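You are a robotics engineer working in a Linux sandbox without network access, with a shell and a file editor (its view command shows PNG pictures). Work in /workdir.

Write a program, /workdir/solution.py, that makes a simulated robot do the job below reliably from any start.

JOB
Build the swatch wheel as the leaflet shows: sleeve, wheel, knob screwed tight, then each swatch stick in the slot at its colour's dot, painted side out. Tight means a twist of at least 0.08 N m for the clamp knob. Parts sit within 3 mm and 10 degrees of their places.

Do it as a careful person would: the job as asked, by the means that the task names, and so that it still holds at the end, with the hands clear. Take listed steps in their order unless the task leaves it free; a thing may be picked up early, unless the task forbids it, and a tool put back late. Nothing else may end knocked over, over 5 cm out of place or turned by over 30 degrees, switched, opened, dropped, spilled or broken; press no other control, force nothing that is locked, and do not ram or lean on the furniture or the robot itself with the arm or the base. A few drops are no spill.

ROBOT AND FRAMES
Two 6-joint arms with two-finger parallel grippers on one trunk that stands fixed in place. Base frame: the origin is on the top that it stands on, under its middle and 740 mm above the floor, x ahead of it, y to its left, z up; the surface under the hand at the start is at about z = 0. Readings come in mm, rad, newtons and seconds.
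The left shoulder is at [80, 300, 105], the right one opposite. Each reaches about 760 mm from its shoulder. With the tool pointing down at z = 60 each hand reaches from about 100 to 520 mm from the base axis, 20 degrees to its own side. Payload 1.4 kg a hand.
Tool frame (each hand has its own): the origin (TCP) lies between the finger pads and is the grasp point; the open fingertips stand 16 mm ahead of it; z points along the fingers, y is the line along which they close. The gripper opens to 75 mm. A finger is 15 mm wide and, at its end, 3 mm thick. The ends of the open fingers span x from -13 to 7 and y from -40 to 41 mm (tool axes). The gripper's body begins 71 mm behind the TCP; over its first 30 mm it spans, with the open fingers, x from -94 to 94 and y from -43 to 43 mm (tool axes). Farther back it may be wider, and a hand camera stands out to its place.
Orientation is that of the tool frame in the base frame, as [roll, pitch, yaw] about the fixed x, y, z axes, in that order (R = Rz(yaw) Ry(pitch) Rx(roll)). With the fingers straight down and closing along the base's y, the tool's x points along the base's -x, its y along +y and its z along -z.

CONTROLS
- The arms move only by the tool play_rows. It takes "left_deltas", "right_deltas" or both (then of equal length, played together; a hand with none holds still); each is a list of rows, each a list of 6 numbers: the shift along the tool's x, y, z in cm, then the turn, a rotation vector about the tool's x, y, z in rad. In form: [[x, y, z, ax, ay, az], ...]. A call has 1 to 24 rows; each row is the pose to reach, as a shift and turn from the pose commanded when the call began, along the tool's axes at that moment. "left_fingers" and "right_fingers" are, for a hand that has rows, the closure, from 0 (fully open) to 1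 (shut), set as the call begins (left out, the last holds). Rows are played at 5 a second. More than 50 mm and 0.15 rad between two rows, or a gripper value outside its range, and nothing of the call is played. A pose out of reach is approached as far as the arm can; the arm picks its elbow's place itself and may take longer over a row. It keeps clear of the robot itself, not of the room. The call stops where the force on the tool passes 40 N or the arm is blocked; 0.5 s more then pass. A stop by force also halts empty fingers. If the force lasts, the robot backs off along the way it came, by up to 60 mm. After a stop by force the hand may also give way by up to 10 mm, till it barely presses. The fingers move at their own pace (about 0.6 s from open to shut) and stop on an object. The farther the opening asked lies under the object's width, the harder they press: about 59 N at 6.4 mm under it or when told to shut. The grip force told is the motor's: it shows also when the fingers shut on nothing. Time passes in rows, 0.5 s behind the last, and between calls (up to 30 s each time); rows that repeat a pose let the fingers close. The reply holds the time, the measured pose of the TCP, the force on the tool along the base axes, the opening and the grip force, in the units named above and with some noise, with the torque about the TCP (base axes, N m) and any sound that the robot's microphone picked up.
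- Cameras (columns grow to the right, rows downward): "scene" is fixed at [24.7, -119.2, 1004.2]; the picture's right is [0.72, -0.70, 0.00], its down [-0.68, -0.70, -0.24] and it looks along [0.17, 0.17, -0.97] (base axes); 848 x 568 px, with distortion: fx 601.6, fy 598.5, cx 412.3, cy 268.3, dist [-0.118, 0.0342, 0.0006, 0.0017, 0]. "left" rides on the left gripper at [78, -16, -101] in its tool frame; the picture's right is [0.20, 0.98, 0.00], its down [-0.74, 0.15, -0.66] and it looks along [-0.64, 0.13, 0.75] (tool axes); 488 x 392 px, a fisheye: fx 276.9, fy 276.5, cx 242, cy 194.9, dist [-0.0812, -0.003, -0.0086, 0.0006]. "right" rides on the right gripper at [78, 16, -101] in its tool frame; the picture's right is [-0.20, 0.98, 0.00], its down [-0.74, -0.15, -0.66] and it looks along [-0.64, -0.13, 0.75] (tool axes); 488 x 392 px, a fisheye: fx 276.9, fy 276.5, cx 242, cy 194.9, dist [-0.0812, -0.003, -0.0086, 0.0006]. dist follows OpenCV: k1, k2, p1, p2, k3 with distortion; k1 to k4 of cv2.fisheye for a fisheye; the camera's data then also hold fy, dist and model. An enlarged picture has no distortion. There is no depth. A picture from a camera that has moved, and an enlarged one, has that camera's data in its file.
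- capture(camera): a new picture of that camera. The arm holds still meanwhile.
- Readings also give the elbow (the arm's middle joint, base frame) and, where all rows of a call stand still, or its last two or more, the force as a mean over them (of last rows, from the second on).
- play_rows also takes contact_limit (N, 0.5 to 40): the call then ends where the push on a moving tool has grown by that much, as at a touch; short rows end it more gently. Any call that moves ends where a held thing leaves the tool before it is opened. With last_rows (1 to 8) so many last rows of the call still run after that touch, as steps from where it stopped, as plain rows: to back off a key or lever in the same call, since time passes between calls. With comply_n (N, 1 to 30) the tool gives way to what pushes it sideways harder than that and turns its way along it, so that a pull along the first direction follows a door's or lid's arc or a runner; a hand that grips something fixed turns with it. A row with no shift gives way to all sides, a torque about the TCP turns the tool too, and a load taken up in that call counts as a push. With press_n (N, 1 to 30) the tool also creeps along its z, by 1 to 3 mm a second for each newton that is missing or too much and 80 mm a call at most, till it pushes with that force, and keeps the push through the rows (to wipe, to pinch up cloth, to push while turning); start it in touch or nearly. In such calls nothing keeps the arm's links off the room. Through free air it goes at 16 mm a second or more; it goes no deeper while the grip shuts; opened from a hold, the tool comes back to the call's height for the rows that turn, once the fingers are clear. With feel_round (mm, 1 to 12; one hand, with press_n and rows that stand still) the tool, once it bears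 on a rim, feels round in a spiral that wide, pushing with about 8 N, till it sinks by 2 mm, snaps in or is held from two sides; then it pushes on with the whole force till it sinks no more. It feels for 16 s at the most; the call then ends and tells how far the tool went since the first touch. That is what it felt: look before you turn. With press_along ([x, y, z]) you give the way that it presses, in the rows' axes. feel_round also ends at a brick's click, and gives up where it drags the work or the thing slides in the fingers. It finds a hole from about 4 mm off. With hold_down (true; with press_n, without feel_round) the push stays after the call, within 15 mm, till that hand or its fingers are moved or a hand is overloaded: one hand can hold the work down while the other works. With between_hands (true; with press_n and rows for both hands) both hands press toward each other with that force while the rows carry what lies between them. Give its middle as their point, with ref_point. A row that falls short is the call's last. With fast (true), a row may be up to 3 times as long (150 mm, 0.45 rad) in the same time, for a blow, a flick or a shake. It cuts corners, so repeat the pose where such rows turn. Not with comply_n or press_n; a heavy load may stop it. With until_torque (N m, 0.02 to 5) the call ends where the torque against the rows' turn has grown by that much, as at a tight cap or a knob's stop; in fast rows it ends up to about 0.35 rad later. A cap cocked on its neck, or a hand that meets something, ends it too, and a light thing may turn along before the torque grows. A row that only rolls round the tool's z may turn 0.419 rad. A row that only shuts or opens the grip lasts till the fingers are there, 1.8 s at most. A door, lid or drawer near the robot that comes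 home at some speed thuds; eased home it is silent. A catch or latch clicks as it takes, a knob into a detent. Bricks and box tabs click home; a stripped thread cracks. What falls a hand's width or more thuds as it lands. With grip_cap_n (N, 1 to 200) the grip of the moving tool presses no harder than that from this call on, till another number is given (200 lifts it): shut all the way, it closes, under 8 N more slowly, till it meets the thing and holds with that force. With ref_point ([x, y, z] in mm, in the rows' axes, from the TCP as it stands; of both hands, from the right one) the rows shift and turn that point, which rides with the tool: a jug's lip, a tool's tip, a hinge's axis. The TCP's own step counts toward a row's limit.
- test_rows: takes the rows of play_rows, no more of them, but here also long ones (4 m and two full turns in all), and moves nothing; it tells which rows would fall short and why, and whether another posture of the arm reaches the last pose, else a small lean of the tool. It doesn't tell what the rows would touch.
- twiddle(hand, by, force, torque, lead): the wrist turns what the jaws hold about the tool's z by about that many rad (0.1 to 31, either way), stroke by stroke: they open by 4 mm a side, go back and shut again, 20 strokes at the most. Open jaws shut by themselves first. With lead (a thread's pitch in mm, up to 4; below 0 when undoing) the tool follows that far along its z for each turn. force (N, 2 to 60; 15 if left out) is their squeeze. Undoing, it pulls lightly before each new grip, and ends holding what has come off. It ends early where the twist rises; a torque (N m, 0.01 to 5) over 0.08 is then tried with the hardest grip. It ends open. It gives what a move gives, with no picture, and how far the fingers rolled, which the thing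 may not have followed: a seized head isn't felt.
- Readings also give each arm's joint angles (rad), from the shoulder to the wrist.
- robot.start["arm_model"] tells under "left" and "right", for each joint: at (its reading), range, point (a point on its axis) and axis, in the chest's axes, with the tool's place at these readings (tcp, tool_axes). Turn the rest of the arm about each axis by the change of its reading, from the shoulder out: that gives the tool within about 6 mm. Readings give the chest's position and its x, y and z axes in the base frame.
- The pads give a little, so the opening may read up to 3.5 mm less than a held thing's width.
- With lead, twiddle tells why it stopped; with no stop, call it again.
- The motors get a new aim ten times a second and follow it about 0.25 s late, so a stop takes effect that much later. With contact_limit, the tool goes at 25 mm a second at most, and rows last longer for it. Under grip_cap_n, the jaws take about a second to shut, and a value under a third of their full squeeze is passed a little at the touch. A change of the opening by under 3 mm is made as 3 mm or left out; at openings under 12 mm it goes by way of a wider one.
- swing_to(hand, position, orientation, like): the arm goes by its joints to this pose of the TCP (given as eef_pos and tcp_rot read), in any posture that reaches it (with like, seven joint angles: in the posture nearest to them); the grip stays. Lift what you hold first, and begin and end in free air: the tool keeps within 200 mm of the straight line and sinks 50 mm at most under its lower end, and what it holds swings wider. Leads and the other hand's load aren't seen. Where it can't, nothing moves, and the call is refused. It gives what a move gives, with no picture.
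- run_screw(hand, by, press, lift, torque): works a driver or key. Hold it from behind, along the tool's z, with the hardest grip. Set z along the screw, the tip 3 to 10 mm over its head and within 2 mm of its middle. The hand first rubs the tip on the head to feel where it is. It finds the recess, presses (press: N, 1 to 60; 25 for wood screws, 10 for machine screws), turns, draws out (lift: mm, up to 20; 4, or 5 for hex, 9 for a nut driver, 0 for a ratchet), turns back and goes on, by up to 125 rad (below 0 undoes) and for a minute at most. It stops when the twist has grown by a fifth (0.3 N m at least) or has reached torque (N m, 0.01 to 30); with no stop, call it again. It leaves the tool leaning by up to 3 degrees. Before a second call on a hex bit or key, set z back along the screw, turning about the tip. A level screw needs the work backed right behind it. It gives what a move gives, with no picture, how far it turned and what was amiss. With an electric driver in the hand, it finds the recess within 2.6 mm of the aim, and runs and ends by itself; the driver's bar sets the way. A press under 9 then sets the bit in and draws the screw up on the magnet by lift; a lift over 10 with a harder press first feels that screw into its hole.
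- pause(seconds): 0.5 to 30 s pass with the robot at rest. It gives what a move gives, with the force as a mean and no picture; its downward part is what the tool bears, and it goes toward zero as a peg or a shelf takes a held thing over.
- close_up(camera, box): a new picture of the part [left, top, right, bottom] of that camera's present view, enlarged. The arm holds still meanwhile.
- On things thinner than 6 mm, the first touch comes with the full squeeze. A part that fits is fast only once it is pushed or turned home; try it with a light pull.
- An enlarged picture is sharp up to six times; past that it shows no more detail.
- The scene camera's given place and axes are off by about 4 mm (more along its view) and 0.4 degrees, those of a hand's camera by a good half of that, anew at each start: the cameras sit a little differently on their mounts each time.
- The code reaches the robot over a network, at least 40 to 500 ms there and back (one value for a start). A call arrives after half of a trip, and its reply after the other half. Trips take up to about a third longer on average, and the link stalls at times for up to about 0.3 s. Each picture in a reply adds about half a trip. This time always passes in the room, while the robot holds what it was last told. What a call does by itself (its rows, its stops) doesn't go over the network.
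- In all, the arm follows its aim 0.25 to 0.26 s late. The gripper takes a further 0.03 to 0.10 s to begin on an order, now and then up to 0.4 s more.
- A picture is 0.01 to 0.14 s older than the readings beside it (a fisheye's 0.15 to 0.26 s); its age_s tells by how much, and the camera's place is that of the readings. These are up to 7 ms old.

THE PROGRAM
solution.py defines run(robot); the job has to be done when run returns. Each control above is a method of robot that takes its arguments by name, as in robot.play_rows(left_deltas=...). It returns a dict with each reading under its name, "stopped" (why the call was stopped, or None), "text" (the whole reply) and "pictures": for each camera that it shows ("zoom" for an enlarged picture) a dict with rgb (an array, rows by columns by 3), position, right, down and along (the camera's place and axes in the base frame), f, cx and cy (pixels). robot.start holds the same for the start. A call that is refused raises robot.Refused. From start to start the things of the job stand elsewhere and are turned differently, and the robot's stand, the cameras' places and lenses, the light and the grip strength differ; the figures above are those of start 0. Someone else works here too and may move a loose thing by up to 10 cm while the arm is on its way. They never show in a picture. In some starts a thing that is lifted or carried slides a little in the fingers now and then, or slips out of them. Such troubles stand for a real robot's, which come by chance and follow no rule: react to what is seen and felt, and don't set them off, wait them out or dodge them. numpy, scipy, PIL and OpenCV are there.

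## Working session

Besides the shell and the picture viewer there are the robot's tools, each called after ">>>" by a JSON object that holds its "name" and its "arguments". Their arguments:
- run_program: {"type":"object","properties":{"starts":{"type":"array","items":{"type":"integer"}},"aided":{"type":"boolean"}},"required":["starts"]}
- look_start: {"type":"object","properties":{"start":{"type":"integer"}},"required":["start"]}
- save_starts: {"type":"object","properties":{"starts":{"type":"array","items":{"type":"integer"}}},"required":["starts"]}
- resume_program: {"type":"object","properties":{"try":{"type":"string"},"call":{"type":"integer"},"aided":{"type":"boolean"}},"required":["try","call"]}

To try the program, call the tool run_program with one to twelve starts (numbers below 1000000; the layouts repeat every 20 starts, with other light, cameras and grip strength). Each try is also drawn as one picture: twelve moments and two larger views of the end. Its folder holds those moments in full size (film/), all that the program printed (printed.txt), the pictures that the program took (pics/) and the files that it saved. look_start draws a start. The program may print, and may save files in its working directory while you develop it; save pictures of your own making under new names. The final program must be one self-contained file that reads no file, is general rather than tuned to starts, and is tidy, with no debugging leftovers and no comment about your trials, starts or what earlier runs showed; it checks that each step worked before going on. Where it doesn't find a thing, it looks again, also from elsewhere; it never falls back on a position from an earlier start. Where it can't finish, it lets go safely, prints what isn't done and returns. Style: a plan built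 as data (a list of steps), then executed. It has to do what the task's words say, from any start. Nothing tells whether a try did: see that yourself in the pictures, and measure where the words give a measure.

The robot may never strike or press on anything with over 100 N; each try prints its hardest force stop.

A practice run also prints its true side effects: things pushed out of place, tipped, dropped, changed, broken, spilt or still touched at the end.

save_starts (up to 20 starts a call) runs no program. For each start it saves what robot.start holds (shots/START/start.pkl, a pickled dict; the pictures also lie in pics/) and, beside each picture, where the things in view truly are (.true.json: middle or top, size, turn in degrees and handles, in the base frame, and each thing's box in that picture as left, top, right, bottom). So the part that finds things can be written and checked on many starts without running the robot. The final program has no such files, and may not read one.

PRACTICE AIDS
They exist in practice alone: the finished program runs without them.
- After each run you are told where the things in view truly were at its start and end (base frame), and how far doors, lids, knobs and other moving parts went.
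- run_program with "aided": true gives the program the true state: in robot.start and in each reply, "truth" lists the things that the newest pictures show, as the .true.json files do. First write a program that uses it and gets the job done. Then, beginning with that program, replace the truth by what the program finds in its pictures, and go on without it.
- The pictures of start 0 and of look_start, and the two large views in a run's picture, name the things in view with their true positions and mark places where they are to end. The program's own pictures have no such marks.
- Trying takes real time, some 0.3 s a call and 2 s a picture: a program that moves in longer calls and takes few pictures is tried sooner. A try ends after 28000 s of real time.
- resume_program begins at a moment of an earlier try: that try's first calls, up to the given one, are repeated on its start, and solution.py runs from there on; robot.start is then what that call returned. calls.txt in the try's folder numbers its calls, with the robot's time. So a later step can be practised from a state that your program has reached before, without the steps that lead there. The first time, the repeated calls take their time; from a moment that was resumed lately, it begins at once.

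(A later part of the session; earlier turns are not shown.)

```bash
cd /workdir && cat src/f0_parts.py src/f1_bench.py src/g0_planner.py
```

```text
# ------------------------------------------------------------------------------------------- parts

Grip = namedtuple("Grip", "pose width opening cost")  # the tool in the part's frame


class Seat(namedtuple("Seat", "parent local depth")):
    """A place for a part, and how far the part has to be lowered into it."""

    def pose(self, height=0.0):
        return self.parent.pose @ self.local @ shift(0, 0, height)


def grips(yaws, tilts, liked, tips, width, opening, cost=0.0, pad=8.0):
    """Grips from above, with the fingertips at a height and the last pad mm of them round the axis."""
    return [Grip(shift(0, 0, tips + pad * np.cos(tilt * DEG) + 6 * abs(np.sin(tilt * DEG)))
                 @ pointing(yaw * DEG, tilt * DEG) @ shift(0, 0, pad - 16), width, opening,
                 cost + ((tilt - liked) / 50) ** 2) for yaw in yaws for tilt in tilts]


class Part(Body):
    """A loose part. Its spins are the turns that leave it as it is."""

    def __init__(self, belief, name, shape, ways, spins=turns(360)):
        super().__init__(belief, name, shape)
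        self.grips, self.spins, self.grip, self.seat = ways, spins, None, None

    def rest(self, seat, spun=np.eye(4)):
        self.seat = seat
        self.attach(seat.parent, seat.local @ spun, spread(0.5, 2) if seat.depth else spread((2, 2, 0.2), (0.3, 0.3, 3)))

    def nudge(self, step):
        super().nudge(step * (1, 1, 1, 1, 1, len(self.spins) == 1))


def make_parts(belief):
    stick_grips = (grips((90, 270), range(-16, 41, 8), 16, 47, 3, 22, pad=14)
                   + grips((0, 180), range(-16, 41, 8), 16, 49, 16, 32, 0.6, 12))
    parts = [Part(belief, "sleeve", sleeve_shape(), grips([0], range(15, 50, 10), 30, 25, 20, 50), turns(15)),
             Part(belief, "wheel", wheel_shape(), grips(range(0, 360, 15), range(0, 30, 8), 8, DISC_TOP + 3, 31, 60)),
             Part(belief, "knob", knob_shape(), grips([0], [0], 0, 3.5, 28, 56), turns(15)),
             *(Part(belief, colour, stick_shape(paint), stick_grips) for colour, paint in PAINTS.items())]
    return {part.name: part for part in parts}

# ------------------------------------------------------------------------------------------- bench

def direction(azimuth, elevation):
    return (spin(2, azimuth * DEG) @ spin(1, -elevation * DEG))[:3, 0]


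def patch(x, y, half):
    """Points that span a square on the board."""
    return block(x + half * np.array([-1, 0, 1]), y + half * np.array([-1, 0, 1]), [BOARD_TOP])


STANCES = {  # how each thing may rest on the board, and the step of the search for it
    "board": (turns(3, -90, 90), 12), "foot": (turns(15), 6),
    "wheel": (turns(10), 7), "sleeve": (turns(360), 3), "knob": (turns(360), 3),
    "stick": (turns(10) @ shift(37, 0, 1.5) @ spin(1, -90 * DEG), 4)}


class Bench:
    """The arms and the things before them: looking at them and moving clear of them."""

    MAST = np.vstack([circle(50, z, 12, 10) for z in range(0, 500, 30)])
    ROOM = 40.0

    def __init__(self, robot):
        self.belief = belief = Belief()
        self.arms = {side: Arm(robot, belief, side) for side in ("left", "right")}
        self.board, self.foot = Body(belief, "board", board_shape()), Body(belief, "foot", foot_shape())
        self.racks = [Body(belief, "rack", rack_shape(), self.board, place, spread(0.6, 0.15)) for place in RACKS]
        self.parts = make_parts(belief)
        self.wheel, self.sticks = self.parts["wheel"], [self.parts[colour] for colour in PAINTS]
        self.rack_seats = [Seat(rack, slot, RACK_TOP) for rack in self.racks for slot in RACK_SLOTS]
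        self.wheel_seats = [Seat(self.wheel, slot, DISC_TOP - SLOT_FLOOR) for slot in WHEEL_SLOTS]
        self.things = [self.board, self.foot, *self.racks, *self.parts.values()]
        self.stand = np.vstack([self.MAST] + [circle(55, z, 12, *arm.chain.root[:2, 3])
                                              for arm in self.arms.values() for z in range(20, 180, 30)])

    def other(self, arm):
        return next(other for other in self.arms.values() if other is not arm)

    def holder(self, part):
        return next((arm for arm in self.arms.values() if arm.held is part), None)

    @property
    def bodies(self):
        return [b for b in self.things[1:] if b.known] + [b for arm in self.arms.values() for b in arm.bodies[:3]]

    # ------------------------------------------------------------------------------------- moving

    def obstacles(self, arm, without=(), other_hand=True):
        bodies = [b for b in self.things[1:] if b.known and b is not arm.held and b not in without]
        if other_hand:
            bodies += self.other(arm).bodies[:3]
        return np.vstack([self.stand] + [b.points for b in bodies])

    def clearance(self, arm, tools, points, width=None, loaded=True):
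        """The room round a hand at each pose: to the points, the board, and the leaflet behind it."""
        width = arm.width if width is None else width
        pieces = [(shift(0, s * width / 2), f.shape) for s, f in zip((-1, 1), arm.fingers)]
        pieces += [(b.local, b.shape) for b in arm.bodies[2:3 + loaded]]
        far = self.board.pose[0, 3] + BOARD_SIZE[0] / 2 if self.board.known else np.inf
        floor = BOARD_TOP - 5 if self.foot.known else BOARD_TOP + POST_TOP
        room = np.full(len(tools), self.ROOM)
        for local, shape in pieces:
            poses = tools @ local
            for solid in shape.solids:
                x, _, z = np.moveaxis(apply(poses, solid.corners), -1, 0)
                room = np.minimum(room, np.minimum(z - floor, far + 0.45 * z - x).min(1))
                centres = apply(poses, solid.centre[None])[:, 0]
                squares = (centres ** 2).sum(1)[:, None] - 2 * centres @ points.T + (points ** 2).sum(1)
                i, k = np.nonzero(squares < (solid.radius + room.clip(0))[:, None] ** 2)
                np.minimum.at(room, i, solid.heights(seen_from(poses[i], points[k])).max(1, initial=-99))
        return room

    def route(self, arm, goal, width):
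        """Joint angles, row by row, that lead to a goal on the arch with the most room, or None."""
        t = np.linspace(0, 1, 33)
        progress = np.clip((t - 0.1) / 0.8, 0, 1)
        direct = arm.angles + (progress ** 2 * (3 - 2 * progress))[:, None] * (goal - arm.angles)
        rise, draw = (a[:, None] for a in grid((0, 30, 60, 100, 150), (0, 50, 110, -40)))
        arch = np.clip(np.minimum(t, 1 - t) / 0.25, 0, 1)
        back = draw * np.sin(np.pi * progress)
        paths = arm.within_limits(arm.aim(shift(-back * np.cos(direct[:, 0]), -back * np.sin(direct[:, 0]), rise * arch)
                                          @ arm.tools(direct)))
        paths = paths[np.isfinite(paths).all((1, 2))]
        tools = arm.tools(paths)
        room = self.clearance(arm, tools.reshape(-1, 4, 4), self.obstacles(arm), width).reshape(len(paths), -1)
        ways = untwist((inv(tools[:, :-1]) @ tools[:, 1:]).reshape(-1, 4, 4)).reshape(len(paths), -1, 6)
        rows = np.maximum(norm(ways[..., :3], axis=-1) / 44, norm(ways[..., 3:], axis=-1) / 0.135)
        least = np.minimum(room[:, 1:], room[:, :-1])
        rows /= np.clip(least / 30, 0.25, 1)
        cost = (rows * (1 + 6 * np.clip(1 - least / 30, 0, 2) ** 2)).sum(1)
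        cost[room.min(1) < np.minimum(6, room[:, [0, -1]].min(1) - 0.7)] = np.inf
        best = np.argmin(cost)
        if not np.isfinite(cost[best]):
            return None
        clock = np.r_[0, np.cumsum(rows[best] + 1e-6)]
        times = np.linspace(0, clock[-1], int(clock[-1]) + 3)[1:]
        return np.stack([np.interp(times, clock, joint) for joint in paths[best].T], 1)

    def travel(self, arm, tool, opening=None):
        arm.regain_command()
        goal = arm.aim(tool)
        if arm.chain.margin(goal) < -6 * DEG:
            raise Setback("a pose is out of reach")
        path = self.route(arm, arm.within_limits(goal), max(arm.width, opening or 0))
        if path is None:
            raise Setback(f"no free way for the {arm.side} arm")
        arm.play(path + arm.drag.bias, opening)

    def park(self, arm):
        rest = arm.chain.root @ shift(215, 0, 130) @ pointing(0, 25 * DEG)
        if norm((rest - arm.tool.pose)[:3, 3]) > 20:
            self.travel(arm, rest)

    # ------------------------------------------------------------------------------------ looking

    def viewpoint(self, arm, points, dislike, distances=(190, 240, 300), avoid=()):
        """The tool pose that shows these points best. dislike rates the directions to the eye."""
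        yaw, tilt, distance, aside = grid(np.arange(0, 360, 15) * DEG, np.arange(10, 70, 8) * DEG,
                                          distances, np.array([-25, 0, 25]) * DEG)
        centre = points.mean(0)
        spot = arm.mount @ spin(0, 21 * DEG) @ spin(1, aside) @ shift(0, 0, distance)
        tools = shift(*centre) @ pointing(yaw, tilt) @ shift(*-spot[:, :3, 3].T)
        angles = arm.aim(tools)
        cameras = tools @ arm.mount
        framed = arm.lens.inside(arm.lens.pixels(apply(inv(cameras), points)), 12).mean(1)
        cost = (dislike(unit(cameras[:, :3, 3] - centre)) + distance / 600 + 3 * (1 - framed)
                + 0.1 * np.abs(aside) + 0.03 * norm(angles - arm.angles, axis=1))
        order = np.nonzero(arm.chain.margin(angles) > 5 * DEG)[0]
        obstacles = np.vstack([self.obstacles(arm), *avoid])
        order = order[self.clearance(arm, tools[order], obstacles, arm.FULL_WIDTH) > 30]
        others = [b for b in self.bodies if b not in arm.bodies]
        best, lowest = None, np.inf
        for k in order[np.argsort(cost[order])][:80]:
            if cost[k] >= lowest:
                break
            blind = hidden(cameras[k, :3, 3], points, others)
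            blind |= hidden(arm.camera.pose[:3, 3], apply(arm.tool.pose @ inv(tools[k]), points), arm.bodies)
            if cost[k] + 2 * blind.mean() < lowest:
                best, lowest = tools[k], cost[k] + 2 * blind.mean()
        if best is None:
            raise Setback(f"no place to look from for the {arm.side} hand")
        return best

    def face(self, arm, points, toward, distances=(190, 240, 300)):
        """Brings a hand's camera to where it sees the points from about this direction."""
        self.travel(arm, self.viewpoint(arm, points, lambda eyes: 3 * (1 - eyes @ toward), distances), arm.FULL_WIDTH)

    def look(self, arm, points=None, subject=None):
        """Takes a picture, enlarged round the points if any, and sets the belief by the landmarks in it."""
        if points is None:
            picture = arm.call("capture", camera=arm.side)["pictures"][arm.side]
        else:
            points = apply(inv(arm.camera.pose), points)
            pixels = np.clip(arm.lens.pixels(points), 0, arm.lens.size)
            side = max(np.ptp(pixels, axis=0).max() + 24, 125 * arm.lens.focal[0] / norm(points.mean(0)))
            side = min(side, arm.lens.size[1] - 2)
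            low = np.clip((pixels.min(0) + pixels.max(0) - side) / 2, 0, arm.lens.size - side - 1)
            high = low + side
            picture = arm.call("close_up", camera=arm.side, box=[int(v) for v in (*low, *high)])["pictures"]["zoom"]
        arm.follow(arm.camera_reading(picture) @ inv(arm.mount))
        view = View(picture, arm.camera, self.bodies, arm.cast)
        landmarks = [b for b in (self.wheel, self.foot, *self.racks) if b.known and b is not subject and not self.holder(b)]
        found = False
        for landmark in sorted(landmarks, key=view.extent, reverse=True):
            if view.extent(landmark) > 60:
                seen = view.observe(landmark)
                if not (seen or found) and view.extent(landmark) > 200:
                    arm.tool.doubt(3 * arm.SLACK)
                    seen = view.observe(landmark, 0.5)
                found |= seen
        if self.board.known and points is None:
            view.observe(self.board, 0.6)
        return view

    def spot(self, view, body):
        """Looks for a body all over a picture, in each of its stances on the board."""
        stances, coarseness = STANCES.get(body.name, STANCES["stick"])
        x, y = grid(np.arange(150, 520, coarseness), np.arange(-380, 420, coarseness))
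        spots = np.c_[x, y, np.full(len(x), BOARD_TOP)]
        if self.board.known:
            spots = spots[(np.abs(seen_from(self.board.pose, spots)[:, :2]) < BOARD_SIZE / 2).all(1)]
        for other in self.things[1:]:
            if other.known and other is not body and body is not self.board:
                low = apply(inv(other.pose), spots + 5 * Z)
                spots = spots[np.min([s.heights(low).max(1) for s in other.shape.solids], 0) > 4]
        view.blank(b for b in self.bodies if b is not body)
        place, score = view.search(body, (shift(*spots.T)[:, None] @ stances).reshape(-1, 4, 4), coarseness)
        view.blank([])
        if score < 0.12:
            return False
        turn = np.abs(place[2, :3]) > 0.7
        deviations = np.r_[np.where(turn, 0.15, coarseness), np.where(turn, coarseness, 0.1) / body.shape.radius]
        body.attach(None, place, deviations)
        if body in (self.foot, self.wheel):
            step = view.fit(body, inv(view.camera.pose) @ place, np.diag(deviations ** 2))[0]
            body.local = view.search(body, place @ twist(step) @ turns(3), 2)[0]
        view.bodies = self.bodies
        if not view.observe(body, 0.55):
            body.local = None
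        return body.known


# ----------------------------------------------------------------------------------------- planner

HOVER = 32.0  # how far above its goal a hand stops to look


class Planner:
    """Chooses arm and grip for a part, and where to set it down between if no one grip will do."""

    LEG = 1.6  # the cost of carrying a part once more

    def __init__(self, bench):
        self.bench, self.arms = bench, list(bench.arms.values())

    def effort(self, arm, part, seat, ways):
        """For each of a part's spins in a seat and each grip: how hard it is to work there."""
        tools = (seat.pose() @ part.spins[:, None] @ np.array([g.pose for g in ways])).reshape(-1, 4, 4)
        openings = np.tile([g.opening for g in ways], len(part.spins))
        angles = arm.aim(shift(0, 0, np.array([0, seat.depth + 12]))[:, None] @ tools)
        margin = arm.chain.margin(angles).min(0) / DEG
        points = self.bench.obstacles(arm, [part], other_hand=False)
        points = points[norm(points - seat.pose()[:3, 3], axis=1) < 300]
        room = np.zeros(len(tools))
        for opening in set(openings[margin > 1]):
            k = np.nonzero((margin > 1) & (openings == opening))[0]
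            raised = shift(0, 0, np.linspace(0, seat.depth + 20, 3))[:, None] @ tools[k]
            room[k] = self.bench.clearance(arm, raised.reshape(-1, 4, 4), points, opening, False).reshape(3, -1).min(0)
        reach = norm((seat.pose() - arm.chain.root)[:2, 3])
        cost = 2.5 / np.maximum(margin, 1) + 3 / np.maximum(room, 0.5) + (reach / 650) ** 4 + (angles[0, :, 5] / 5) ** 2
        return np.where(room > 0.5, cost, np.inf).reshape(len(part.spins), -1)

    def table(self, part, seat):
        """The least effort in a seat, for each arm and grip."""
        return np.array([self.effort(arm, part, seat, part.grips).min(0) for arm in self.arms])

    def spare_seats(self, part):
        """Where a part may wait: a stick either way round in a free slot, others on the board."""
        bench = self.bench
        if part in bench.sticks:
            taken = [stick.pose[:3, 3] for stick in bench.sticks if stick.known and stick is not part]
            free = [seat for seat in bench.rack_seats + bench.wheel_seats
                    if norm(taken - seat.pose()[:3, 3], axis=1).min() > 8]
            return [seat._replace(local=seat.local @ turn) for seat in free for turn in turns(180)]
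        radius = norm(part.shape.points[:, :2], axis=1).max()
        points = bench.obstacles(self.arms[0], [part], other_hand=False)
        spots = [spot for spot in shift(*grid(np.arange(-60, 61, 40), np.arange(-240, 241, 60)))
                 if (np.abs(spot[:2, 3]) + radius < BOARD_SIZE / 2).all()
                 and norm((points - (bench.board.pose @ spot)[:3, 3])[:, :2], axis=1).min() > radius + 20]
        return [Seat(bench.board, spot @ turn, 0.0) for spot in spots for turn in turns(360 if len(part.spins) > 1 else 60)]

    def prospects(self, part, goal, spare):
        """The seats to go by, the goal first, with their tables and the cost of going on from each."""
        seats = [goal] + (self.spare_seats(part) if spare else [])
        tables = np.array([self.table(part, seat) for seat in seats])
        liking = np.array([g.cost for g in part.grips])
        legs = (tables[:, None] + tables + liking).min((2, 3)) + self.LEG
        values = np.r_[0, np.full(len(seats) - 1, np.inf)]
        for _ in range(2):
            values = np.minimum(values, (legs + values).min(1))
        return seats, tables + liking, values

    def choose_grip(self, part, goal):
        """The arm, the spin of the part and the grip with which to take it from where it is."""
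        here = Seat(part, np.eye(4), part.seat.depth if part.seat else 0.0)
        efforts = np.array([self.effort(arm, part, here, part.grips) for arm in self.arms])
        for spare in (False, True):
            _, tables, values = self.prospects(part, goal, spare)
            costs = efforts + (tables + values[:, None, None]).min(0)[:, None]
            if costs.min() < 1.8 * self.LEG:
                break
        if not np.isfinite(costs.min()):
            raise Setback(f"no grip on the {part.name} leads to its place")
        arm, turn, grip = np.unravel_index(np.argmin(costs), costs.shape)
        return self.arms[arm], part.spins[turn], part.grips[grip]

    def choose_seat(self, arm, part, goal):
        """Where to take a part as it now lies in the hand, and its spin there."""
        grip = part.grip._replace(pose=inv(part.local))
        for spare in (False, True):
            seats, _, values = self.prospects(part, goal, True) if spare else ([goal], None, np.zeros(1))
            costs = np.array([self.effort(arm, part, seat, [grip])[:, 0] for seat in seats]) + values[:, None]
            if costs.min() < 1.8 * self.LEG:
                break
        if not np.isfinite(costs.min()):
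            raise Setback(f"nowhere to put the {part.name}")
        seat, turn = np.unravel_index(np.argmin(costs), costs.shape)
        return seats[seat], part.spins[turn]
```

```bash
cd /workdir && cat src/h_job.py dev.py build.sh off.py
```

```text
# --------------------------------------------------------------------------------------------- job

LOOKOUTS = [  # hand, middle of the view, azimuth and elevation of the eye, what is looked for
    ("left", (340, 210), 170, 62, ("wheel", "board")),
    ("left", (290, 110), 110, 62, ("foot",)),
    ("right", (320, 130), 250, 55, ("wheel", "foot")),
    ("right", (350, -170), 180, 62, ("sleeve", "knob")),
]


class Job:
    def __init__(self, robot):
        self.bench = bench = Bench(robot)
        self.planner = Planner(bench)
        heights = {"sleeve": FOOT_TOP, "wheel": FOOT_TOP + SLEEVE_HEIGHT, "knob": POST_TOP - KNOB_PLAY}
        self.goals = {name: Seat(bench.foot, shift(0, 0, z), POST_TOP - z) for name, z in heights.items()}
        self.last_seen = {}
        self.goals.update(zip(PAINTS, bench.wheel_seats))

    # ------------------------------------------------------------------------------------ finding

    def balance(self, arm, view):
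        """Learns a camera's colour cast from the bare plastic of the wheel."""
        wheel = self.bench.wheel
        points = apply(wheel.pose, circle(31, DISC_TOP, 48))
        pixels = view.pixels(apply(inv(arm.camera.pose), points))
        clear = view.inside(pixels) & ~hidden(arm.camera.pose[:3, 3], points, view.bodies)
        if clear.sum() > 15:
            arm.cast = arm.cast * np.median(view.colours(pixels[clear]), axis=0) / PLASTIC

    def sweep(self, side, middle, azimuth, elevation, names):
        bench = self.bench
        arm = bench.arms[side]
        bench.park(bench.other(arm))
        bench.face(arm, patch(*middle, 70), direction(azimuth, elevation), (260, 320, 380))
        view = bench.look(arm)
        for finger in arm.fingers:
            view.observe(finger, 0.7)
        for body in bench.things:
            if body.name in names and not body.known:
                bench.spot(view, body)
        if bench.wheel.known and "wheel" in names:
            self.balance(arm, view)

    def survey(self):
        bench = self.bench
        for stick, seat in zip(bench.sticks, bench.rack_seats):
            stick.rest(seat)
        for lookout in LOOKOUTS:
            self.sweep(*lookout)
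        tones = []
        for rack, arm in zip(bench.racks, bench.arms.values()):
            seats = [seat for seat in bench.rack_seats if seat.parent is rack]
            heads = [apply(seat.pose(), block([1.4], (-3, 0, 3), (50, 54, 58, 62, 66))) for seat in seats]
            bench.park(bench.other(arm))
            bench.face(arm, np.vstack([*heads, rack.points]), unit(rack.pose[:3, 0] + 0.8 * Z))
            view = bench.look(arm)
            def shade(points):
                return np.median(tone(view.colours(view.pixels(apply(inv(arm.camera.pose), points)))), 0)
            stems = np.vstack([apply(seat.pose(), block([1.4], (-2, 0, 2), (19, 22, 25))) for seat in seats])
            log('STEM', side if 0 else '', shade(stems) * 10, *[shade(head) * 10 for head in heads])
            tones += [shade(head) for head in heads]
        misfits = norm((tone(list(PAINTS.values()))[:, None] - tones) / (0.5, 0.25, 0.25), axis=-1)
        for stick, slot in zip(*linear_sum_assignment(misfits ** 2)):
            bench.sticks[stick].rest(bench.rack_seats[slot])

    def find(self, part):
        """Looks for a part that is not where it was, first round where it was last seen."""
        bench = self.bench
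        x, y = np.clip(self.last_seen[part.name][:2], (200, -300), (430, 330))
        near, far = ("left", "right") if y > 0 else ("right", "left")
        aside = np.sign(y) * 70
        views = [(near, (x, y), 180, 65), (near, (x, y), 180 - aside, 55), (far, (x, y), 180 + aside, 55),
                 *((side, (330, s * y), 180, 65) for y in (60, 230) for side, s in (("left", 1), ("right", -1)))]
        for view in views:
            try:
                self.sweep(*view, [part.name])
            except Setback as e:
                log('SETBACK in find', e)
                continue
            if part.known:
                return
        raise Setback(f"the {part.name} is not to be seen")

    def lose(self, part, reason):
        self.last_seen[part.name] = part.points.mean(0)
        part.local = part.seat = None
        raise Setback(f"the {part.name} {reason}")

    # ----------------------------------------------------------------------------------- handling

    def see(self, arm, part, seat=None):
        """Takes an enlarged picture of a part and of what it is seated in. Tells whether it is there."""
        bodies = [part, seat.parent] if seat and seat.depth else [part]
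        view = self.bench.look(arm, np.vstack([body.points for body in bodies]), part)
        if view.observe(part):
            return True
        if not self.bench.holder(part):
            return False
        part.doubt(spread((5, 0.5, 5), (1, 10, 3)), inv(part.local))
        return view.observe(part, 0.55)

    def holds(self, arm):
        return arm.held and max(1, arm.held.grip.width - 5) < arm.width < arm.held.grip.width + 5

    def pick(self, part, goal):
        bench, seat = self.bench, part.seat
        arm, spun, grip = self.planner.choose_grip(part, goal)
        depth = seat.depth if seat else 0.0
        bench.park(bench.other(arm))
        bench.travel(arm, shift(0, 0, HOVER) @ part.pose @ spun @ grip.pose, grip.opening)
        for _ in range(2):
            if not depth:
                part.doubt(spread((2, 2, 0), (0, 0, 3)))
            if not self.see(arm, part, seat) and not depth:
                self.lose(part, "is not where it was")
            arm.settle(part.pose @ spun @ grip.pose, np.zeros(3), 1.0, 2)
        offset = untwist(inv(arm.tool.pose) @ part.pose @ spun @ grip.pose) * (1, 0, 1, 0, 1, 1)
        arm.set_fingers(0)
        arm.held, part.grip, part.seat = part, grip, None
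        part.attach(arm.tool, twist(offset) @ inv(spun @ grip.pose), spread((1, 0.4, 1), (1.5, 2, 2)), spun @ grip.pose)
        if not self.holds(arm):
            raise Setback(f"the fingers missed the {part.name}")
        arm.drag.fade(0)
        arm.glide(shift(0, 0, depth + HOVER - 10) @ arm.tool.pose, 7, free=not depth)

    def watch(self, arm, part, seat, tool):
        """Brings the other hand's camera to where it sees the part and its seat from another side."""
        bench = self.bench
        watcher, mouth = bench.other(arm), seat.pose(seat.depth)
        sight = unit(arm.camera.pose[:3, 3] - mouth[:3, 3])
        hand = np.vstack([apply(inv(arm.tool.pose), body.points) for body in arm.bodies])
        swept = [apply(shift(0, 0, h) @ tool, hand) for h in np.arange(0, seat.depth + 40, 25)]
        try:
            bench.travel(watcher, bench.viewpoint(
                watcher, apply(mouth, rod(7, 2, 14, 4)),
                lambda eyes: 2 * (eyes @ sight) ** 2 + 2 * (eyes[:, 2] - 0.45) ** 2, avoid=swept), watcher.FULL_WIDTH)
        except Setback as e:
            log('NOWATCHER', e)
            return [arm]
        return [arm, watcher]

    def put(self, arm, goal):
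        bench, part = self.bench, arm.held
        seat, spun = self.planner.choose_seat(arm, part, goal)

        def tool(height):
            return seat.pose(height) @ spun @ inv(part.local)

        def offset():
            return untwist(inv(seat.pose() @ spun) @ part.pose)

        def measure(hands):
            return any([self.see(hand, part, seat) for hand in hands])

        bench.park(bench.other(arm))
        bench.travel(arm, tool(seat.depth + 15))
        part.doubt(spread((1.5, 0.1, 1.5), (0.2, 3, 0.5)), inv(part.local))
        eyes = self.watch(arm, part, seat, tool(0)) if seat.depth else [arm]
        measure(eyes)
        log('hover', offset() / spread(1, 1))
        for attempt in range(4):
            if seat.depth:
                arm.settle(arm.tools(arm.nodded(arm.aim(tool(seat.depth)), -4)), part.local[:3, 3], 1.2, 2)
                measure(eyes)
                arm.settle(arm.tools(arm.nodded(arm.aim(tool(seat.depth)), -4)), part.local[:3, 3], 0.3)
                log('aimed', offset() / spread(1, 1))
                arm.steer(np.linspace(arm.angles, arm.nodded(arm.angles, offset()[2] - seat.depth + 6), 5)[1:], False)
                log('nodded', offset() / spread(1, 1))
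            for height in [h for h in seat.depth - np.array([22, 50]) if h > 10] + [-2]:
                if seat.depth and offset()[2] > seat.depth - 2.5:
                    break
                arm.glide(tool(height), 4, free=False)
                log('down', height, offset() / spread(1, 1))
                if offset()[2] > height + 6:
                    break
            arm.tool.doubt(2 * arm.SLACK)
            part.doubt(spread((0.7, 0.1, 0.7), (0.2, 1.5, 0.5)), inv(part.local))
            measure(eyes)
            log('seated', offset() / spread(1, 1))
            if offset()[2] < 2.5:
                break
            log('BLOCKED')
            arm.glide(tool(seat.depth + 6), free=False)
        else:
            raise Setback(f"the {part.name} does not go in")
        if part.name == "knob" and seat is goal:
            for _ in range(4):
                reply = arm.call("twiddle", hand=arm.side, by=31, force=20, torque=0.16, lead=1.0)
                arm.sent = None
                if reply["stopped"]: break
            seat = self.goals["knob"] = seat._replace(local=shift(0, 0, FOOT_TOP + SLEEVE_HEIGHT + HUB_TOP))
        arm.set_fingers(part.grip.opening)
        arm.held = None
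        part.rest(seat, spun)
        arm.drag.fade(0)
        arm.glide(shift(0, 0, HOVER + 5) @ arm.tool.pose, 7)
        part.doubt(spread(1, 1))
        if not measure(eyes[-1:]) and not measure(eyes[:1]):
            log('UNSEEN')
        log('released', offset() / spread(1, 1))

    def recover(self):
        """After a setback: notes what has left the fingers, and lifts the hands out of the work."""
        for arm in self.bench.arms.values():
            part, dropped = arm.held, arm.held and not self.holds(arm)
            if dropped:
                self.last_seen[part.name] = part.points.mean(0)
                arm.held = part.local = None
                arm.set_fingers(part.grip.opening)
            if arm.tool.pose[2, 3] < 200:
                arm.glide(shift(0, 0, 40) @ arm.tool.pose, 7, free=False)

    def fit(self, name):
        """Brings a part to its place, from wherever it is."""
        bench, part = self.bench, self.bench.parts[name]
        for _ in range(12):
            goal = self.goals[name]
            try:
                if bench.holder(part):
                    self.put(bench.holder(part), goal)
                elif not part.known:
                    self.find(part)
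                elif part.seat is goal:
                    return
                else:
                    self.pick(part, goal)
            except Setback as e:
                log('SETBACK', e)
                if 'to be seen' in str(e) or 'no grip' in str(e): break
                try: self.recover()
                except Setback as e: log('SETBACK in recover', e)
        raise Setback(f"the {name} could not be fitted")


STICK_ORDER = ("pink", "purple", "blue", "teal", "grey", "white", "black", "brown", "green", "yellow", "orange", "red")


def run(robot):
    job = Job(robot); job.survey()
    for n in ('sleeve', 'wheel', 'knob', *STICK_ORDER[:5]):
        log('=====', n)
        try: job.fit(n)
        except Setback as e:
            print(e)
            if n not in PAINTS or job.bench.holder(job.bench.parts[n]): break


# ======================================================================================= dev only
import os as _os, pickle as _pickle, time as _time
np.set_printoptions(precision=2, suppress=True, linewidth=220)
_LOG = open('log.txt', 'w')
_S = dict(n=0, t0=_time.time(), clock=0, truth=None, pic=0, views=[], bench=None, snaps={})
def log(*a): print(f"{_S['n']:3d}", *[_v(x) if isinstance(x, np.ndarray) and x.ndim == 1 else x for x in a], file=_LOG, flush=True)
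def _v(x): return '[' + ' '.join(f'{a:.1f}' for a in x) + ']'
def _brief(T): return _v(np.r_[T[:3, 3], np.degrees(Rotation.from_matrix(T[:3, :3]).as_euler('xyz'))])
def _snapshot(b):
    nodes = b.belief.nodes
    ix = lambda n: None if n is None else nodes.index(n)
    return dict(cov=b.belief.covariance.astype(np.float64), nodes=[(ix(n.parent), n.local) for n in nodes],
                parts={k: (p.grip and tuple(p.grip), p.seat and (ix(p.seat.parent), *p.seat[1:])) for k, p in b.parts.items()},
                arms={s: dict(angles=a.chain.angles, errors=a.chain.errors, cast=a.cast, width=a.width, held=ix(a.held),
                              sent=a.sent, opening=a.opening) for s, a in b.arms.items()})
def _restore(b, s):
    nodes = b.belief.nodes; b.belief.covariance = s['cov'].copy()
    for n, (p, l) in zip(nodes, s['nodes']): n.parent, n.local = (None if p is None else nodes[p]), l
    for k, (g, t) in s.get('parts', {}).items(): b.parts[k].grip, b.parts[k].seat = g and Grip(*g), t and Seat(nodes[t[0]], *t[1:])
    for k, d in s['arms'].items():
        a = b.arms[k]; a.chain.angles, a.chain.errors, a.cast, a.width = d['angles'], d['errors'], d['cast'], d['width']
        a.held = None if d['held'] is None else nodes[d['held']]; a.sent, a.opening = d['sent'], d['opening']
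def _flush():
    for v in _S['views']:
        if getattr(v, 'im', None) is not None: cv2.imwrite(f'v{v.no:03d}.jpg', v.im, [1, 80])
    _S['views'] = []
def _wrap(cls, name):
    def deco(f):
        old = getattr(cls, name); setattr(cls, name, lambda *a, **k: f(old, *a, **k))
    return deco
@_wrap(Bench, '__init__')
def _(old, self, robot):
    old(self, robot); _S['bench'] = self
@_wrap(Arm, 'call')
def _(old, self, control, *aa, **k):
    _S['n'] += 1
    try: r = old(self, control, *aa, **k)
    except Setback as e:
        log('REFUSED', e); raise
    if control == 'play_rows': _S.setdefault('moves', []).append((_S['n'], self.side, _S.get('mode'), self.held and self.held.name, aa[0], self.motors, self.angles, self.drag.state.copy()))
    _S['clock'] = r.get('clock', _S['clock'])
    if r.get('truth'): _S['truth'] = r['truth']
    if control in ('capture', 'close_up'):
        _S['snaps'][_S['n']] = (self.side, _snapshot(_S['bench']), {a: (cv2.imencode('.png', b)[1] if a == 'rgb' else b) for a, b in list(r['pictures'].values())[0].items()})
        _pickle.dump(_S['snaps'].pop(_S['n']), open(f"s{_S['n']:03d}.pkl", 'wb'))
        log(self.side[0], 'PIC', k.get('box', ''))
    else:
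        t = r['text']; extra = [l for l in t.split('\n') if any(w in l.lower() for w in ('sound', 'short', 'stop', 'left the', 'slid', 'slip'))]
        log(self.side[0], control[:5], len(k.get(self.side + '_deltas', [])), _brief(self.tool.pose), 'w', self.width, 'F', _v(r[self.side + '_contact_force']), r['stopped'] or '', *extra)
        if control not in ('play_rows', 'swing_to'): log(' | '.join(l for l in t.split('\n') if not l.startswith(('left_', 'right_', 'chest'))))
    return r
@_wrap(View, '__init__')
def _(old, self, *a):
    old(self, *a); _flush(); self.no = _S['n']; _S['views'].append(self)
    self.im = cv2.resize(self.rgb.clip(0, 255).astype(np.uint8)[:, :, ::-1], None, fx=2, fy=2, interpolation=cv2.INTER_CUBIC)
@_wrap(View, 'fit')
def _(old, self, body, guess, prior):
    r = old(self, body, guess, prior); self.last = (guess, prior, *r); return r
@_wrap(View, 'observe')
def _(old, self, body, *a, **k):
    ok = old(self, body, *a, **k); guess, prior, step, post, share = self.last
    T = guess @ twist(step); E = self.visible(body, T)
    if len(E) >= 12 or body.name not in ('rack', 'board', 'foot', 'wheel'):
        log('  ', 'ok' if ok else 'FAIL', body.name, f'n{len(E)} s{share:.2f} x{step @ inv(prior) @ step:.0f}', _v(step / spread(1, 1)))
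    for u in self.pixels(apply(T, E[:, 0])):
        cv2.circle(self.im, tuple(np.round(((u + .5) * 2 - .5) * 8).astype(int)), 8, (0, 255, 255) if ok else (255, 0, 255), -1, cv2.LINE_AA, 3)
    return ok
@_wrap(View, 'search')
def _(old, self, body, places, c):
    t = _time.time(); p, s = old(self, body, places, c)
    log('      search', body.name, len(places), f'score {s:.2f}', None if p is None else _brief(p), f'{_time.time()-t:.1f}s'); return p, s
@_wrap(Planner, 'choose_grip')
def _(old, self, part, goal):
    t = _time.time(); r = old(self, part, goal); T = part.pose @ r[1] @ r[2].pose
    log('PLAN grip', part.name, r[0].side, 'open', r[2].opening, 'q', np.degrees(r[0].aim(T)).round(), 'tilt', round(180 - np.degrees(tilt_of(T))), f'{_time.time()-t:.1f}s'); return r
@_wrap(Planner, 'choose_seat')
def _(old, self, arm, part, goal):
    t = _time.time(); r = old(self, arm, part, goal); T = r[0].pose() @ r[1] @ inv(part.local)
    log('PLAN seat', r[0].parent.name, _brief(r[0].pose()), 'q', np.degrees(arm.aim(T)).round(), f'{_time.time()-t:.1f}s'); return r
@_wrap(Arm, 'steer')
def _(old, self, path, free):
    _S['mode'] = 'free' if free else 'touch'
    try: old(self, path, free)
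    finally: _S['mode'] = None
if 'run' in globals():
    _run = run
    def run(robot):
        _pickle.dump({k: v for k, v in robot.start.items()}, open('start.pkl', 'wb'))
        try: _run(robot)
        except Exception:
            import traceback; log(traceback.format_exc()); print('CRASH', traceback.format_exc().strip().split('\n')[-1][:200])
        finally:
            _flush(); b = _S['bench']; log('clock', _S['clock'], 'real', round(_time.time() - _S['t0']), 'cpu', round(_time.process_time()))
            for s, a in b.arms.items(): log(s, 'errors', np.degrees(a.chain.errors), 'mount', untwist(inv(a.mount) @ a.camera.local) / spread(1, 1), 'base', untwist(inv(a.chain.root) @ a.chain.parent.local) / spread(1, 1))
            for t in b.things: log(t.name, _brief(t.pose) if t.known and (t.parent is None or t.parent.local is not None) else None)
            _pickle.dump(_snapshot(b), open('end.pkl', 'wb')); _pickle.dump(_S.get('moves'), open('moves.pkl', 'wb'))
#!/bin/bash
# build.sh [extra.py]: dev build;  build.sh final: clean build
cd /workdir
if [ "$1" = final ]; then cat src/*.py | cat -s > /dev/null; python3 - <<'PY'
import glob,re
s=''.join(open(f).read() for f in sorted(glob.glob('src/*.py')))
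s=re.sub(r'\n{4,}','\n\n\n',s).rstrip()+'\n'
open('solution.py','w').write(s)
PY
else cat src/*.py $1 dev.py > solution.py; fi
python3 -c "import ast;ast.parse(open('solution.py').read())"; wc -l solution.py
# offline helpers: exec this
import pickle,time,sys,os,glob
W='/workdir/'
for f in sorted(glob.glob(W+'src/*.py')): exec(open(f).read())
os.makedirs(W+'tmp',exist_ok=True); os.chdir(W+'tmp')
_r=globals().pop('run',None)
exec(open(W+'dev.py').read())
class Rob:
    Refused=KeyError
    def __init__(s,d): s.start=pickle.load(open(d+'/start.pkl','rb'))
def snaps(d): return sorted(int(os.path.basename(f)[1:-4]) for f in glob.glob(d+'/s[0-9]*.pkl'))
def snap(d,n):
    side,s,p=pickle.load(open(f'{d}/s{n:03d}.pkl','rb')); p['rgb']=cv2.imdecode(p['rgb'],1); return side,s,p
def relook(b,d,n):
    side,s,p=snap(d,n); _restore(b,s); a=b.arms[side]; a.follow(a.camera_reading(p)@inv(a.mount)); _S['n']=n
    return a,View(p,a.camera,b.bodies,a.cast),p
```

```bash
cd /workdir && git add -A . >/dev/null 2>&1; git rm -r --cached runs shots tmp pics view >/dev/null 2>&1; printf 'runs\nshots\ntmp\npics\nview\n' > .gitignore; git add .gitignore; git -c user.name=a -c user.email=a@b commit -qm "after 013"; ls runs | tail -20; ls runs/013_start0 | grep -v '^[sv][0-9]' ; grep -v '^ *[0-9]*    ' runs/013_start0/log.txt | cut -c1-170 | sed -n 1,175p
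```

```text
005_start8
006_start5
006_start8
007_start14
008_start12
008_start5
009_start12
009_start5
010_start12
010_start5
011_start5
012_start5
013_start0
013_start1
013_start2
013_start3
013_start4
013_start6
013_start7
013_start9
calls.txt
end.pkl
film
film.png
log.txt
moves.pkl
pics
printed.txt
solution.py
start.pkl
  1 r swing 0 [392.9 -296.0 126.1 179.7 -1.8 179.9] w 75.0 F [-0.7 -0.5 -0.1] 
  2 r play_ 8 [275.3 -297.6 236.1 179.6 24.4 -179.9] w 75.0 F [1.2 -1.4 2.3] 
  3 l swing 0 [394.3 295.4 123.2 -179.6 -1.3 -179.9] w 75.0 F [-0.1 -0.7 -0.1] 
  4 l play_ 9 [250.8 226.7 190.2 -179.9 17.5 164.9] w 75.0 F [2.5 0.0 2.2] 
  5 l PIC 
  6 l play_ 9 [261.4 198.3 187.7 179.6 17.5 106.0] w 75.0 F [-2.8 1.4 -2.9] 
  7 l PIC 
  8 l play_ 11 [273.1 298.1 229.4 -179.6 23.6 179.1] w 75.0 F [1.2 0.5 -0.9] 
  9 r play_ 10 [273.1 56.2 190.9 179.8 18.4 -120.8] w 75.0 F [-3.5 -4.8 -3.9] 
 10 r PIC 
 11 r play_ 8 [318.4 -175.7 148.3 -179.3 9.8 -163.9] w 75.0 F [1.2 0.9 1.3] 
 12 r PIC 
 13 r play_ 5 [278.6 -298.3 231.8 -179.6 25.0 180.0] w 75.0 F [-0.1 1.3 -0.3] 
 14 l play_ 4 [189.1 233.6 163.2 -179.6 17.6 179.8] w 75.0 F [1.1 1.4 0.6] 
 15 l PIC 
 15 STEM  [49.4 1.6 -2.2] [50.2 6.7 -2.0] [47.5 3.1 -18.1] [39.9 1.2 -2.3] [44.8 -9.1 4.3] [44.9 1.0 -1.3] [42.2 13.2 -8.5]
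 16 l play_ 4 [274.3 298.7 233.8 179.6 25.0 179.9] w 75.0 F [-1.2 -0.6 -2.5] 
 17 r play_ 6 [197.9 -181.4 117.0 180.0 33.6 -179.8] w 75.0 F [1.2 0.5 -0.3] 
 18 r PIC 
 18 STEM  [49.5 1.9 -2.4] [43.6 -1.1 13.7] [52.8 0.9 -1.1] [45.3 10.6 -16.0] [42.5 6.5 -8.6] [41.1 -7.1 -3.0] [42.4 5.6 4.8]
 18 ===== sleeve
 18 PLAN grip sleeve right open 50 q [26.0 3.0 109.0 47.0 -27.0 -41.0] tilt 35 0.0s
 19 r play_ 12 [329.8 -107.0 81.8 179.8 34.3 -105.5] w 49.9 F [2.1 0.8 0.8] 
 20 r PIC [118, 0, 338, 220]
 21 r play_ 7 [332.0 -106.4 48.9 -179.9 34.7 -104.9] w 49.9 F [0.5 0.5 2.6] 
 22 r play_ 2 [333.0 -104.8 49.5 -179.7 35.2 -104.7] w 49.9 F [0.2 -0.7 0.7] 
 23 r PIC [115, 29, 361, 275]
 24 r play_ 2 [332.8 -102.8 50.0 -180.0 35.8 -105.0] w 49.9 F [2.7 1.2 0.2] 
 25 r play_ 4 [333.2 -102.6 50.1 -179.9 35.9 -105.0] w 20.8 F [0.4 0.8 -0.4] 
 26 r play_ 4 [332.6 -102.8 70.7 180.0 35.8 -105.0] w 20.8 F [-2.5 -0.5 -2.6] 
 26 PLAN seat foot [298.8 29.0 21.5 -0.1 0.0 0.2] q [53.0 10.0 99.0 39.0 3.0 9.0] 0.0s
 27 r play_ 7 [296.3 24.5 183.6 179.3 36.2 -134.7] w 20.8 F [1.5 0.6 2.3] 
 28 l play_ 11 [259.3 164.0 245.2 -180.0 41.4 106.2] w 75.0 F [1.9 1.0 2.4] 
 29 r PIC [102, 0, 330, 228]
 30 l PIC [157, 0, 338, 181]
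 30 hover [-0.2 -5.7 121.2 -0.9 0.1 0.3]
 31 r play_ 5 [295.7 27.7 163.3 179.1 37.5 -135.2] w 20.8 F [3.0 2.5 1.3] 
 32 r play_ 2 [297.4 28.3 163.9 179.3 37.9 -135.4] w 20.8 F [-0.7 -0.5 0.3] 
 33 r PIC [98, 0, 328, 229]
 34 l PIC [166, 0, 331, 164]
 35 r play_ 2 [297.3 28.1 162.6 179.9 37.7 -134.2] w 20.8 F [-0.7 -0.5 -0.4] 
 35 aimed [-0.2 0.1 100.6 0.9 -0.6 0.3]
 36 r play_ 4 [298.3 29.2 152.3 -179.8 36.2 -134.1] w 20.8 F [-1.0 -0.6 0.1] 
 36 nodded [-0.0 0.5 90.3 -0.6 -0.4 0.3]
 37 r play_ 5 [297.8 28.8 136.0 179.6 36.4 -134.4] w 20.8 F [0.9 2.2 0.9] 
 37 down 74.0 [-0.5 0.1 73.9 -0.3 -0.0 0.4]
 38 r play_ 7 [298.7 28.9 108.5 179.6 36.7 -134.5] w 20.8 F [0.1 1.4 2.4] 
 38 down 46.0 [0.3 0.9 46.5 0.0 -0.1 0.3]
 39 r play_ 13 [299.3 29.2 63.5 179.5 37.1 -134.6] w 20.8 F [0.5 -1.4 6.9] 
 39 down -2 [0.7 1.8 1.4 0.4 -0.1 0.3]
 40 r PIC [74, 0, 377, 303]
 41 l PIC [191, 0, 306, 115]
 41 seated [0.6 2.1 0.8 1.4 -0.5 0.3]
 42 r play_ 4 [299.0 29.1 63.0 179.8 37.3 -134.2] w 49.9 F [-0.7 -0.4 0.7] 
 43 r play_ 6 [299.5 29.0 97.7 179.9 37.1 -133.9] w 49.9 F [0.6 0.0 -1.1] 
 44 l PIC [191, 0, 307, 115]
 45 r PIC [100, 0, 344, 243]
 45 released [0.2 1.4 0.9 0.9 -0.6 -0.0]
 45 ===== wheel
 45 PLAN grip wheel left open 60 q [-16.0 7.0 103.0 50.0 -9.0 -28.0] tilt 24 0.0s
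 46 r play_ 13 [275.4 -300.3 239.7 -179.6 24.7 179.4] w 49.9 F [1.4 0.9 2.2] 
 47 l play_ 14 [389.1 212.6 81.1 -179.4 24.1 -167.6] w 60.1 F [0.3 -0.5 0.4] 
 48 l PIC [120, 0, 392, 272]
 49 l play_ 8 [389.8 220.1 43.0 179.8 24.0 -166.9] w 60.1 F [1.8 0.3 1.6] 
 50 l PIC [85, 0, 402, 317]
 51 l play_ 4 [389.7 220.4 42.1 179.7 23.9 -166.9] w 31.0 F [0.9 -0.1 0.2] 
 52 l play_ 4 [385.3 221.5 58.2 179.0 22.8 -167.1] w 31.0 F [-0.2 -0.5 -3.8] 
 52 PLAN seat foot [299.0 29.3 71.3 -0.1 0.1 0.5] q [-45.0 8.0 87.0 64.0 14.0 26.0] 0.0s
 53 l play_ 16 [301.4 36.4 171.8 179.5 24.1 106.3] w 31.0 F [2.2 -0.6 0.3] 
 54 r play_ 10 [171.3 -91.1 180.3 -179.9 65.6 -134.5] w 75.0 F [2.2 0.1 1.5] 
 55 l PIC [84, 0, 403, 318]
 56 r PIC [160, 0, 325, 165]
 56 hover [3.1 3.5 65.6 0.5 -1.1 1.2]
 57 l play_ 4 [296.8 34.8 151.7 -179.5 23.9 105.4] w 31.0 F [1.9 -1.7 -0.8] 
 58 l play_ 2 [297.1 34.1 153.8 -179.7 24.4 105.7] w 31.0 F [1.1 -0.6 -2.6] 
 59 l PIC [85, 0, 403, 317]
 60 r PIC [155, 0, 322, 167]
 61 l play_ 2 [298.6 32.6 156.9 179.8 24.9 105.4] w 31.0 F [0.2 0.3 -4.0] 
 62 l play_ 2 [297.2 34.1 153.5 -179.9 24.4 105.5] w 31.0 F [2.5 -1.1 0.4] 
 63 l play_ 2 [297.8 33.5 154.9 -180.0 24.6 105.4] w 31.0 F [-2.6 2.3 -4.6] 
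 63 aimed [-0.2 0.2 49.8 -0.5 -0.4 0.4]
 64 l play_ 4 [298.7 32.6 149.6 -179.5 23.9 105.7] w 31.0 F [-2.7 1.5 -3.1] 
 64 nodded [0.4 -0.3 44.5 0.1 0.2 0.4]
 65 l PIC [85, 0, 403, 318]
 66 r PIC [153, 0, 320, 167]
 66 seated [0.2 0.2 45.1 0.2 0.3 0.8]
 66 BLOCKED
 67 l play_ 2 [298.8 32.2 157.5 -179.8 24.1 105.3] w 31.0 F [-0.9 0.0 -3.8] 
 68 l play_ 2 [298.5 32.8 157.1 -179.8 24.0 105.1] w 31.0 F [1.9 -1.5 0.1] 
 69 l PIC [85, 0, 403, 318]
 70 r PIC [155, 0, 322, 167]
 71 l play_ 2 [298.2 33.1 155.9 -179.8 23.9 105.2] w 31.0 F [2.3 -1.3 -0.3] 
 71 aimed [-0.0 0.3 50.8 0.1 0.0 0.1]
 72 l play_ 4 [299.0 32.4 149.2 -179.2 23.0 105.4] w 31.0 F [-0.1 0.1 -2.1] 
 72 nodded [0.4 -0.0 44.0 0.9 0.8 0.1]
 73 l PIC [85, 0, 403, 318]
 74 r PIC [152, 0, 320, 167]
 74 seated [0.1 -0.1 44.9 0.7 0.6 0.4]
 74 BLOCKED
 75 l play_ 2 [299.0 33.3 155.5 -179.8 23.9 105.2] w 31.0 F [-0.3 -1.1 -3.3] 
 76 l PIC [85, 0, 403, 318]
 77 r PIC [154, 0, 322, 167]
 78 l play_ 2 [298.9 33.2 155.2 -179.9 24.0 105.2] w 31.0 F [-1.7 0.4 -2.6] 
 79 l play_ 2 [298.5 32.9 155.3 -179.5 24.0 106.0] w 31.0 F [1.2 -1.6 -1.4] 
 79 aimed [0.2 -0.0 50.3 -0.1 0.3 0.9]
 80 l play_ 4 [298.9 32.6 149.3 -179.0 23.2 106.2] w 31.0 F [-0.6 1.1 -2.4] 
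 80 nodded [0.1 0.2 44.2 0.6 1.0 0.9]
 81 l PIC [85, 0, 403, 318]
 82 r PIC [153, 0, 321, 167]
 82 seated [-0.7 0.5 44.7 0.5 1.0 1.1]
 82 BLOCKED
 83 l play_ 2 [298.0 33.3 153.7 -179.5 23.7 105.0] w 31.0 F [0.8 -0.5 -2.9] 
 84 l PIC [85, 0, 403, 318]
 85 r PIC [155, 0, 323, 167]
 86 l play_ 2 [297.3 33.7 154.2 -179.8 23.8 104.5] w 31.0 F [3.9 -2.1 -0.6] 
 87 l play_ 2 [297.2 33.8 155.5 -179.9 24.0 104.4] w 31.0 F [-1.1 0.6 -3.3] 
 88 l play_ 2 [297.8 33.2 155.9 179.9 24.3 104.4] w 31.0 F [1.0 -1.0 -0.7] 
 88 aimed [-0.3 0.2 50.9 -0.2 -0.2 -0.5]
 89 l play_ 4 [298.3 32.8 148.5 -179.3 23.2 104.6] w 31.0 F [0.1 1.0 -1.2] 
 89 nodded [-0.3 0.4 43.3 0.7 0.7 -0.5]
 90 l play_ 5 [297.8 32.9 127.1 -179.3 23.7 105.1] w 31.0 F [2.8 -1.3 -0.4] 
 90 down 24.0 [-0.6 0.3 22.0 0.2 0.6 -0.1]
 91 l play_ 7 [298.4 32.8 106.5 -180.0 24.5 104.7] w 31.0 F [3.1 -1.5 3.0] 
 91 down -2 [0.4 -0.1 1.5 -0.4 -0.1 -0.2]
 92 l PIC [85, 0, 403, 318]
 93 r PIC [146, 0, 312, 165]
 93 seated [0.1 0.1 1.7 -0.4 -0.4 0.0]
 94 l play_ 4 [298.6 32.4 107.2 179.7 24.9 104.6] w 60.1 F [1.6 -1.0 0.0] 
 95 l play_ 6 [300.0 32.1 145.8 179.4 25.5 104.6] w 60.1 F [-0.8 0.8 -2.6] 
 96 r PIC [146, 0, 312, 165]
 96 released [0.6 0.2 1.9 0.3 -0.5 0.3]
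 96 ===== knob
 96 PLAN grip knob right open 56 q [11.0 18.0 94.0 73.0 -1.0 -1.0] tilt 0 0.2s
 97 l play_ 12 [275.4 296.3 239.4 -179.8 25.3 178.5] w 60.1 F [1.2 -0.2 0.9] 
 98 r play_ 12 [334.2 -237.7 67.6 -178.9 0.5 -165.1] w 55.8 F [-0.1 0.8 1.2] 
 99 r PIC [135, 25, 337, 227]
100 r play_ 8 [334.9 -238.6 29.4 180.0 0.2 -164.9] w 55.8 F [0.9 0.6 1.1] 
101 r PIC [113, 39, 361, 287]
102 r play_ 4 [334.4 -238.7 28.4 179.8 0.0 -164.9] w 28.8 F [0.2 0.4 -0.2] 
103 r play_ 4 [333.2 -239.1 49.1 179.8 -0.3 -164.9] w 28.8 F [0.2 0.1 -1.2] 
103 PLAN seat board [353.6 -90.6 8.2 -0.0 0.0 0.2] q [29.0 31.0 75.0 79.0 -2.0 46.0] 0.2s
104 r play_ 7 [355.7 -91.4 51.9 179.3 0.9 165.2] w 28.8 F [0.4 0.3 0.9] 
105 r PIC [113, 41, 361, 289]
105 hover [2.9 0.6 23.6 1.7 -1.8 -0.1]
106 r play_ 7 [353.0 -90.7 28.7 -179.7 -1.0 165.3] w 28.8 F [1.2 0.0 4.8] 
106 down -2 [-0.2 -0.4 0.4 0.3 -0.2 -0.1]
107 r PIC [112, 41, 362, 290]
107 seated [-0.5 -0.7 0.8 0.5 -0.6 -0.0]
108 r play_ 4 [352.7 -90.9 28.9 -179.8 -1.0 165.3] w 55.8 F [-1.0 -0.2 -0.4] 
109 r play_ 6 [352.4 -91.1 64.8 -179.7 -1.0 165.3] w 55.8 F [-0.8 -0.8 -1.8] 
110 r PIC [139, 33, 342, 236]
110 released [-0.8 -1.2 0.1 -0.1 -0.0 -0.0]
110 PLAN grip knob left open 56 q [-58.0 49.0 43.0 88.0 3.0 107.0] tilt 0 0.0s
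111 r play_ 8 [278.6 -296.3 240.3 179.5 26.3 179.9] w 55.8 F [1.7 1.4 2.3] 
112 l play_ 24 [368.8 -102.5 100.1 174.9 -1.4 17.2] w 56.1 F [1.3 -1.6 0.4] 
113 l play_ 2 [356.2 -91.3 58.0 -180.0 0.1 15.8] w 56.1 F [4.8 -6.6 1.5] 
114 l PIC [129, 37, 341, 248]
115 l play_ 7 [351.7 -93.0 27.7 179.5 0.1 14.9] w 56.1 F [2.4 -3.2 0.3] 
116 l play_ 2 [350.9 -91.7 27.3 179.7 0.2 15.5] w 56.1 F [-1.9 2.8 -1.7] 
117 l play_ 2 [351.0 -91.8 27.5 179.6 0.1 15.5] w 55.8 F [-0.8 -0.5 -0.9] 
118 l PIC [107, 40, 362, 294]
119 l play_ 2 [351.0 -93.8 28.2 179.6 -0.1 15.1] w 56.1 F [0.5 -1.2 -0.8] 
120 l play_ 2 [350.5 -93.0 28.2 179.7 -0.1 15.3] w 55.8 F [-1.1 2.0 -1.2] 
121 l play_ 4 [349.6 -91.3 28.8 -179.8 0.1 15.4] w 27.0 F [1.0 -2.6 -0.1] 
122 l play_ 4 [346.6 -86.8 49.7 -178.6 0.4 15.4] w 27.0 F [-2.0 0.8 -1.7] 
122 PLAN seat foot [299.1 29.6 110.3 -0.2 0.2 0.2] q [-54.0 15.0 73.0 93.0 2.0 110.0] 0.0s
123 l play_ 9 [297.6 29.7 152.6 179.9 -0.2 15.5] w 27.0 F [2.8 -2.5 1.5] 
124 r play_ 16 [328.6 -86.3 180.4 -179.6 65.4 -75.5] w 74.7 F [2.0 -0.2 2.3] 
125 l PIC [143, 18, 336, 211]
126 r PIC [149, 0, 291, 142]
126 hover [-1.3 -0.2 23.1 -0.1 -0.5 0.3]
127 l play_ 3 [298.9 31.8 144.0 179.2 -0.5 15.6] w 27.0 F [2.2 -3.2 1.7] 
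128 l play_ 2 [298.4 31.0 142.5 179.3 -0.2 14.8] w 27.0 F [0.5 0.0 -0.6] 
129 l PIC [144, 20, 334, 210]
130 r PIC [156, 0, 293, 136]bash: git: command not found
bash: git: command not found
```

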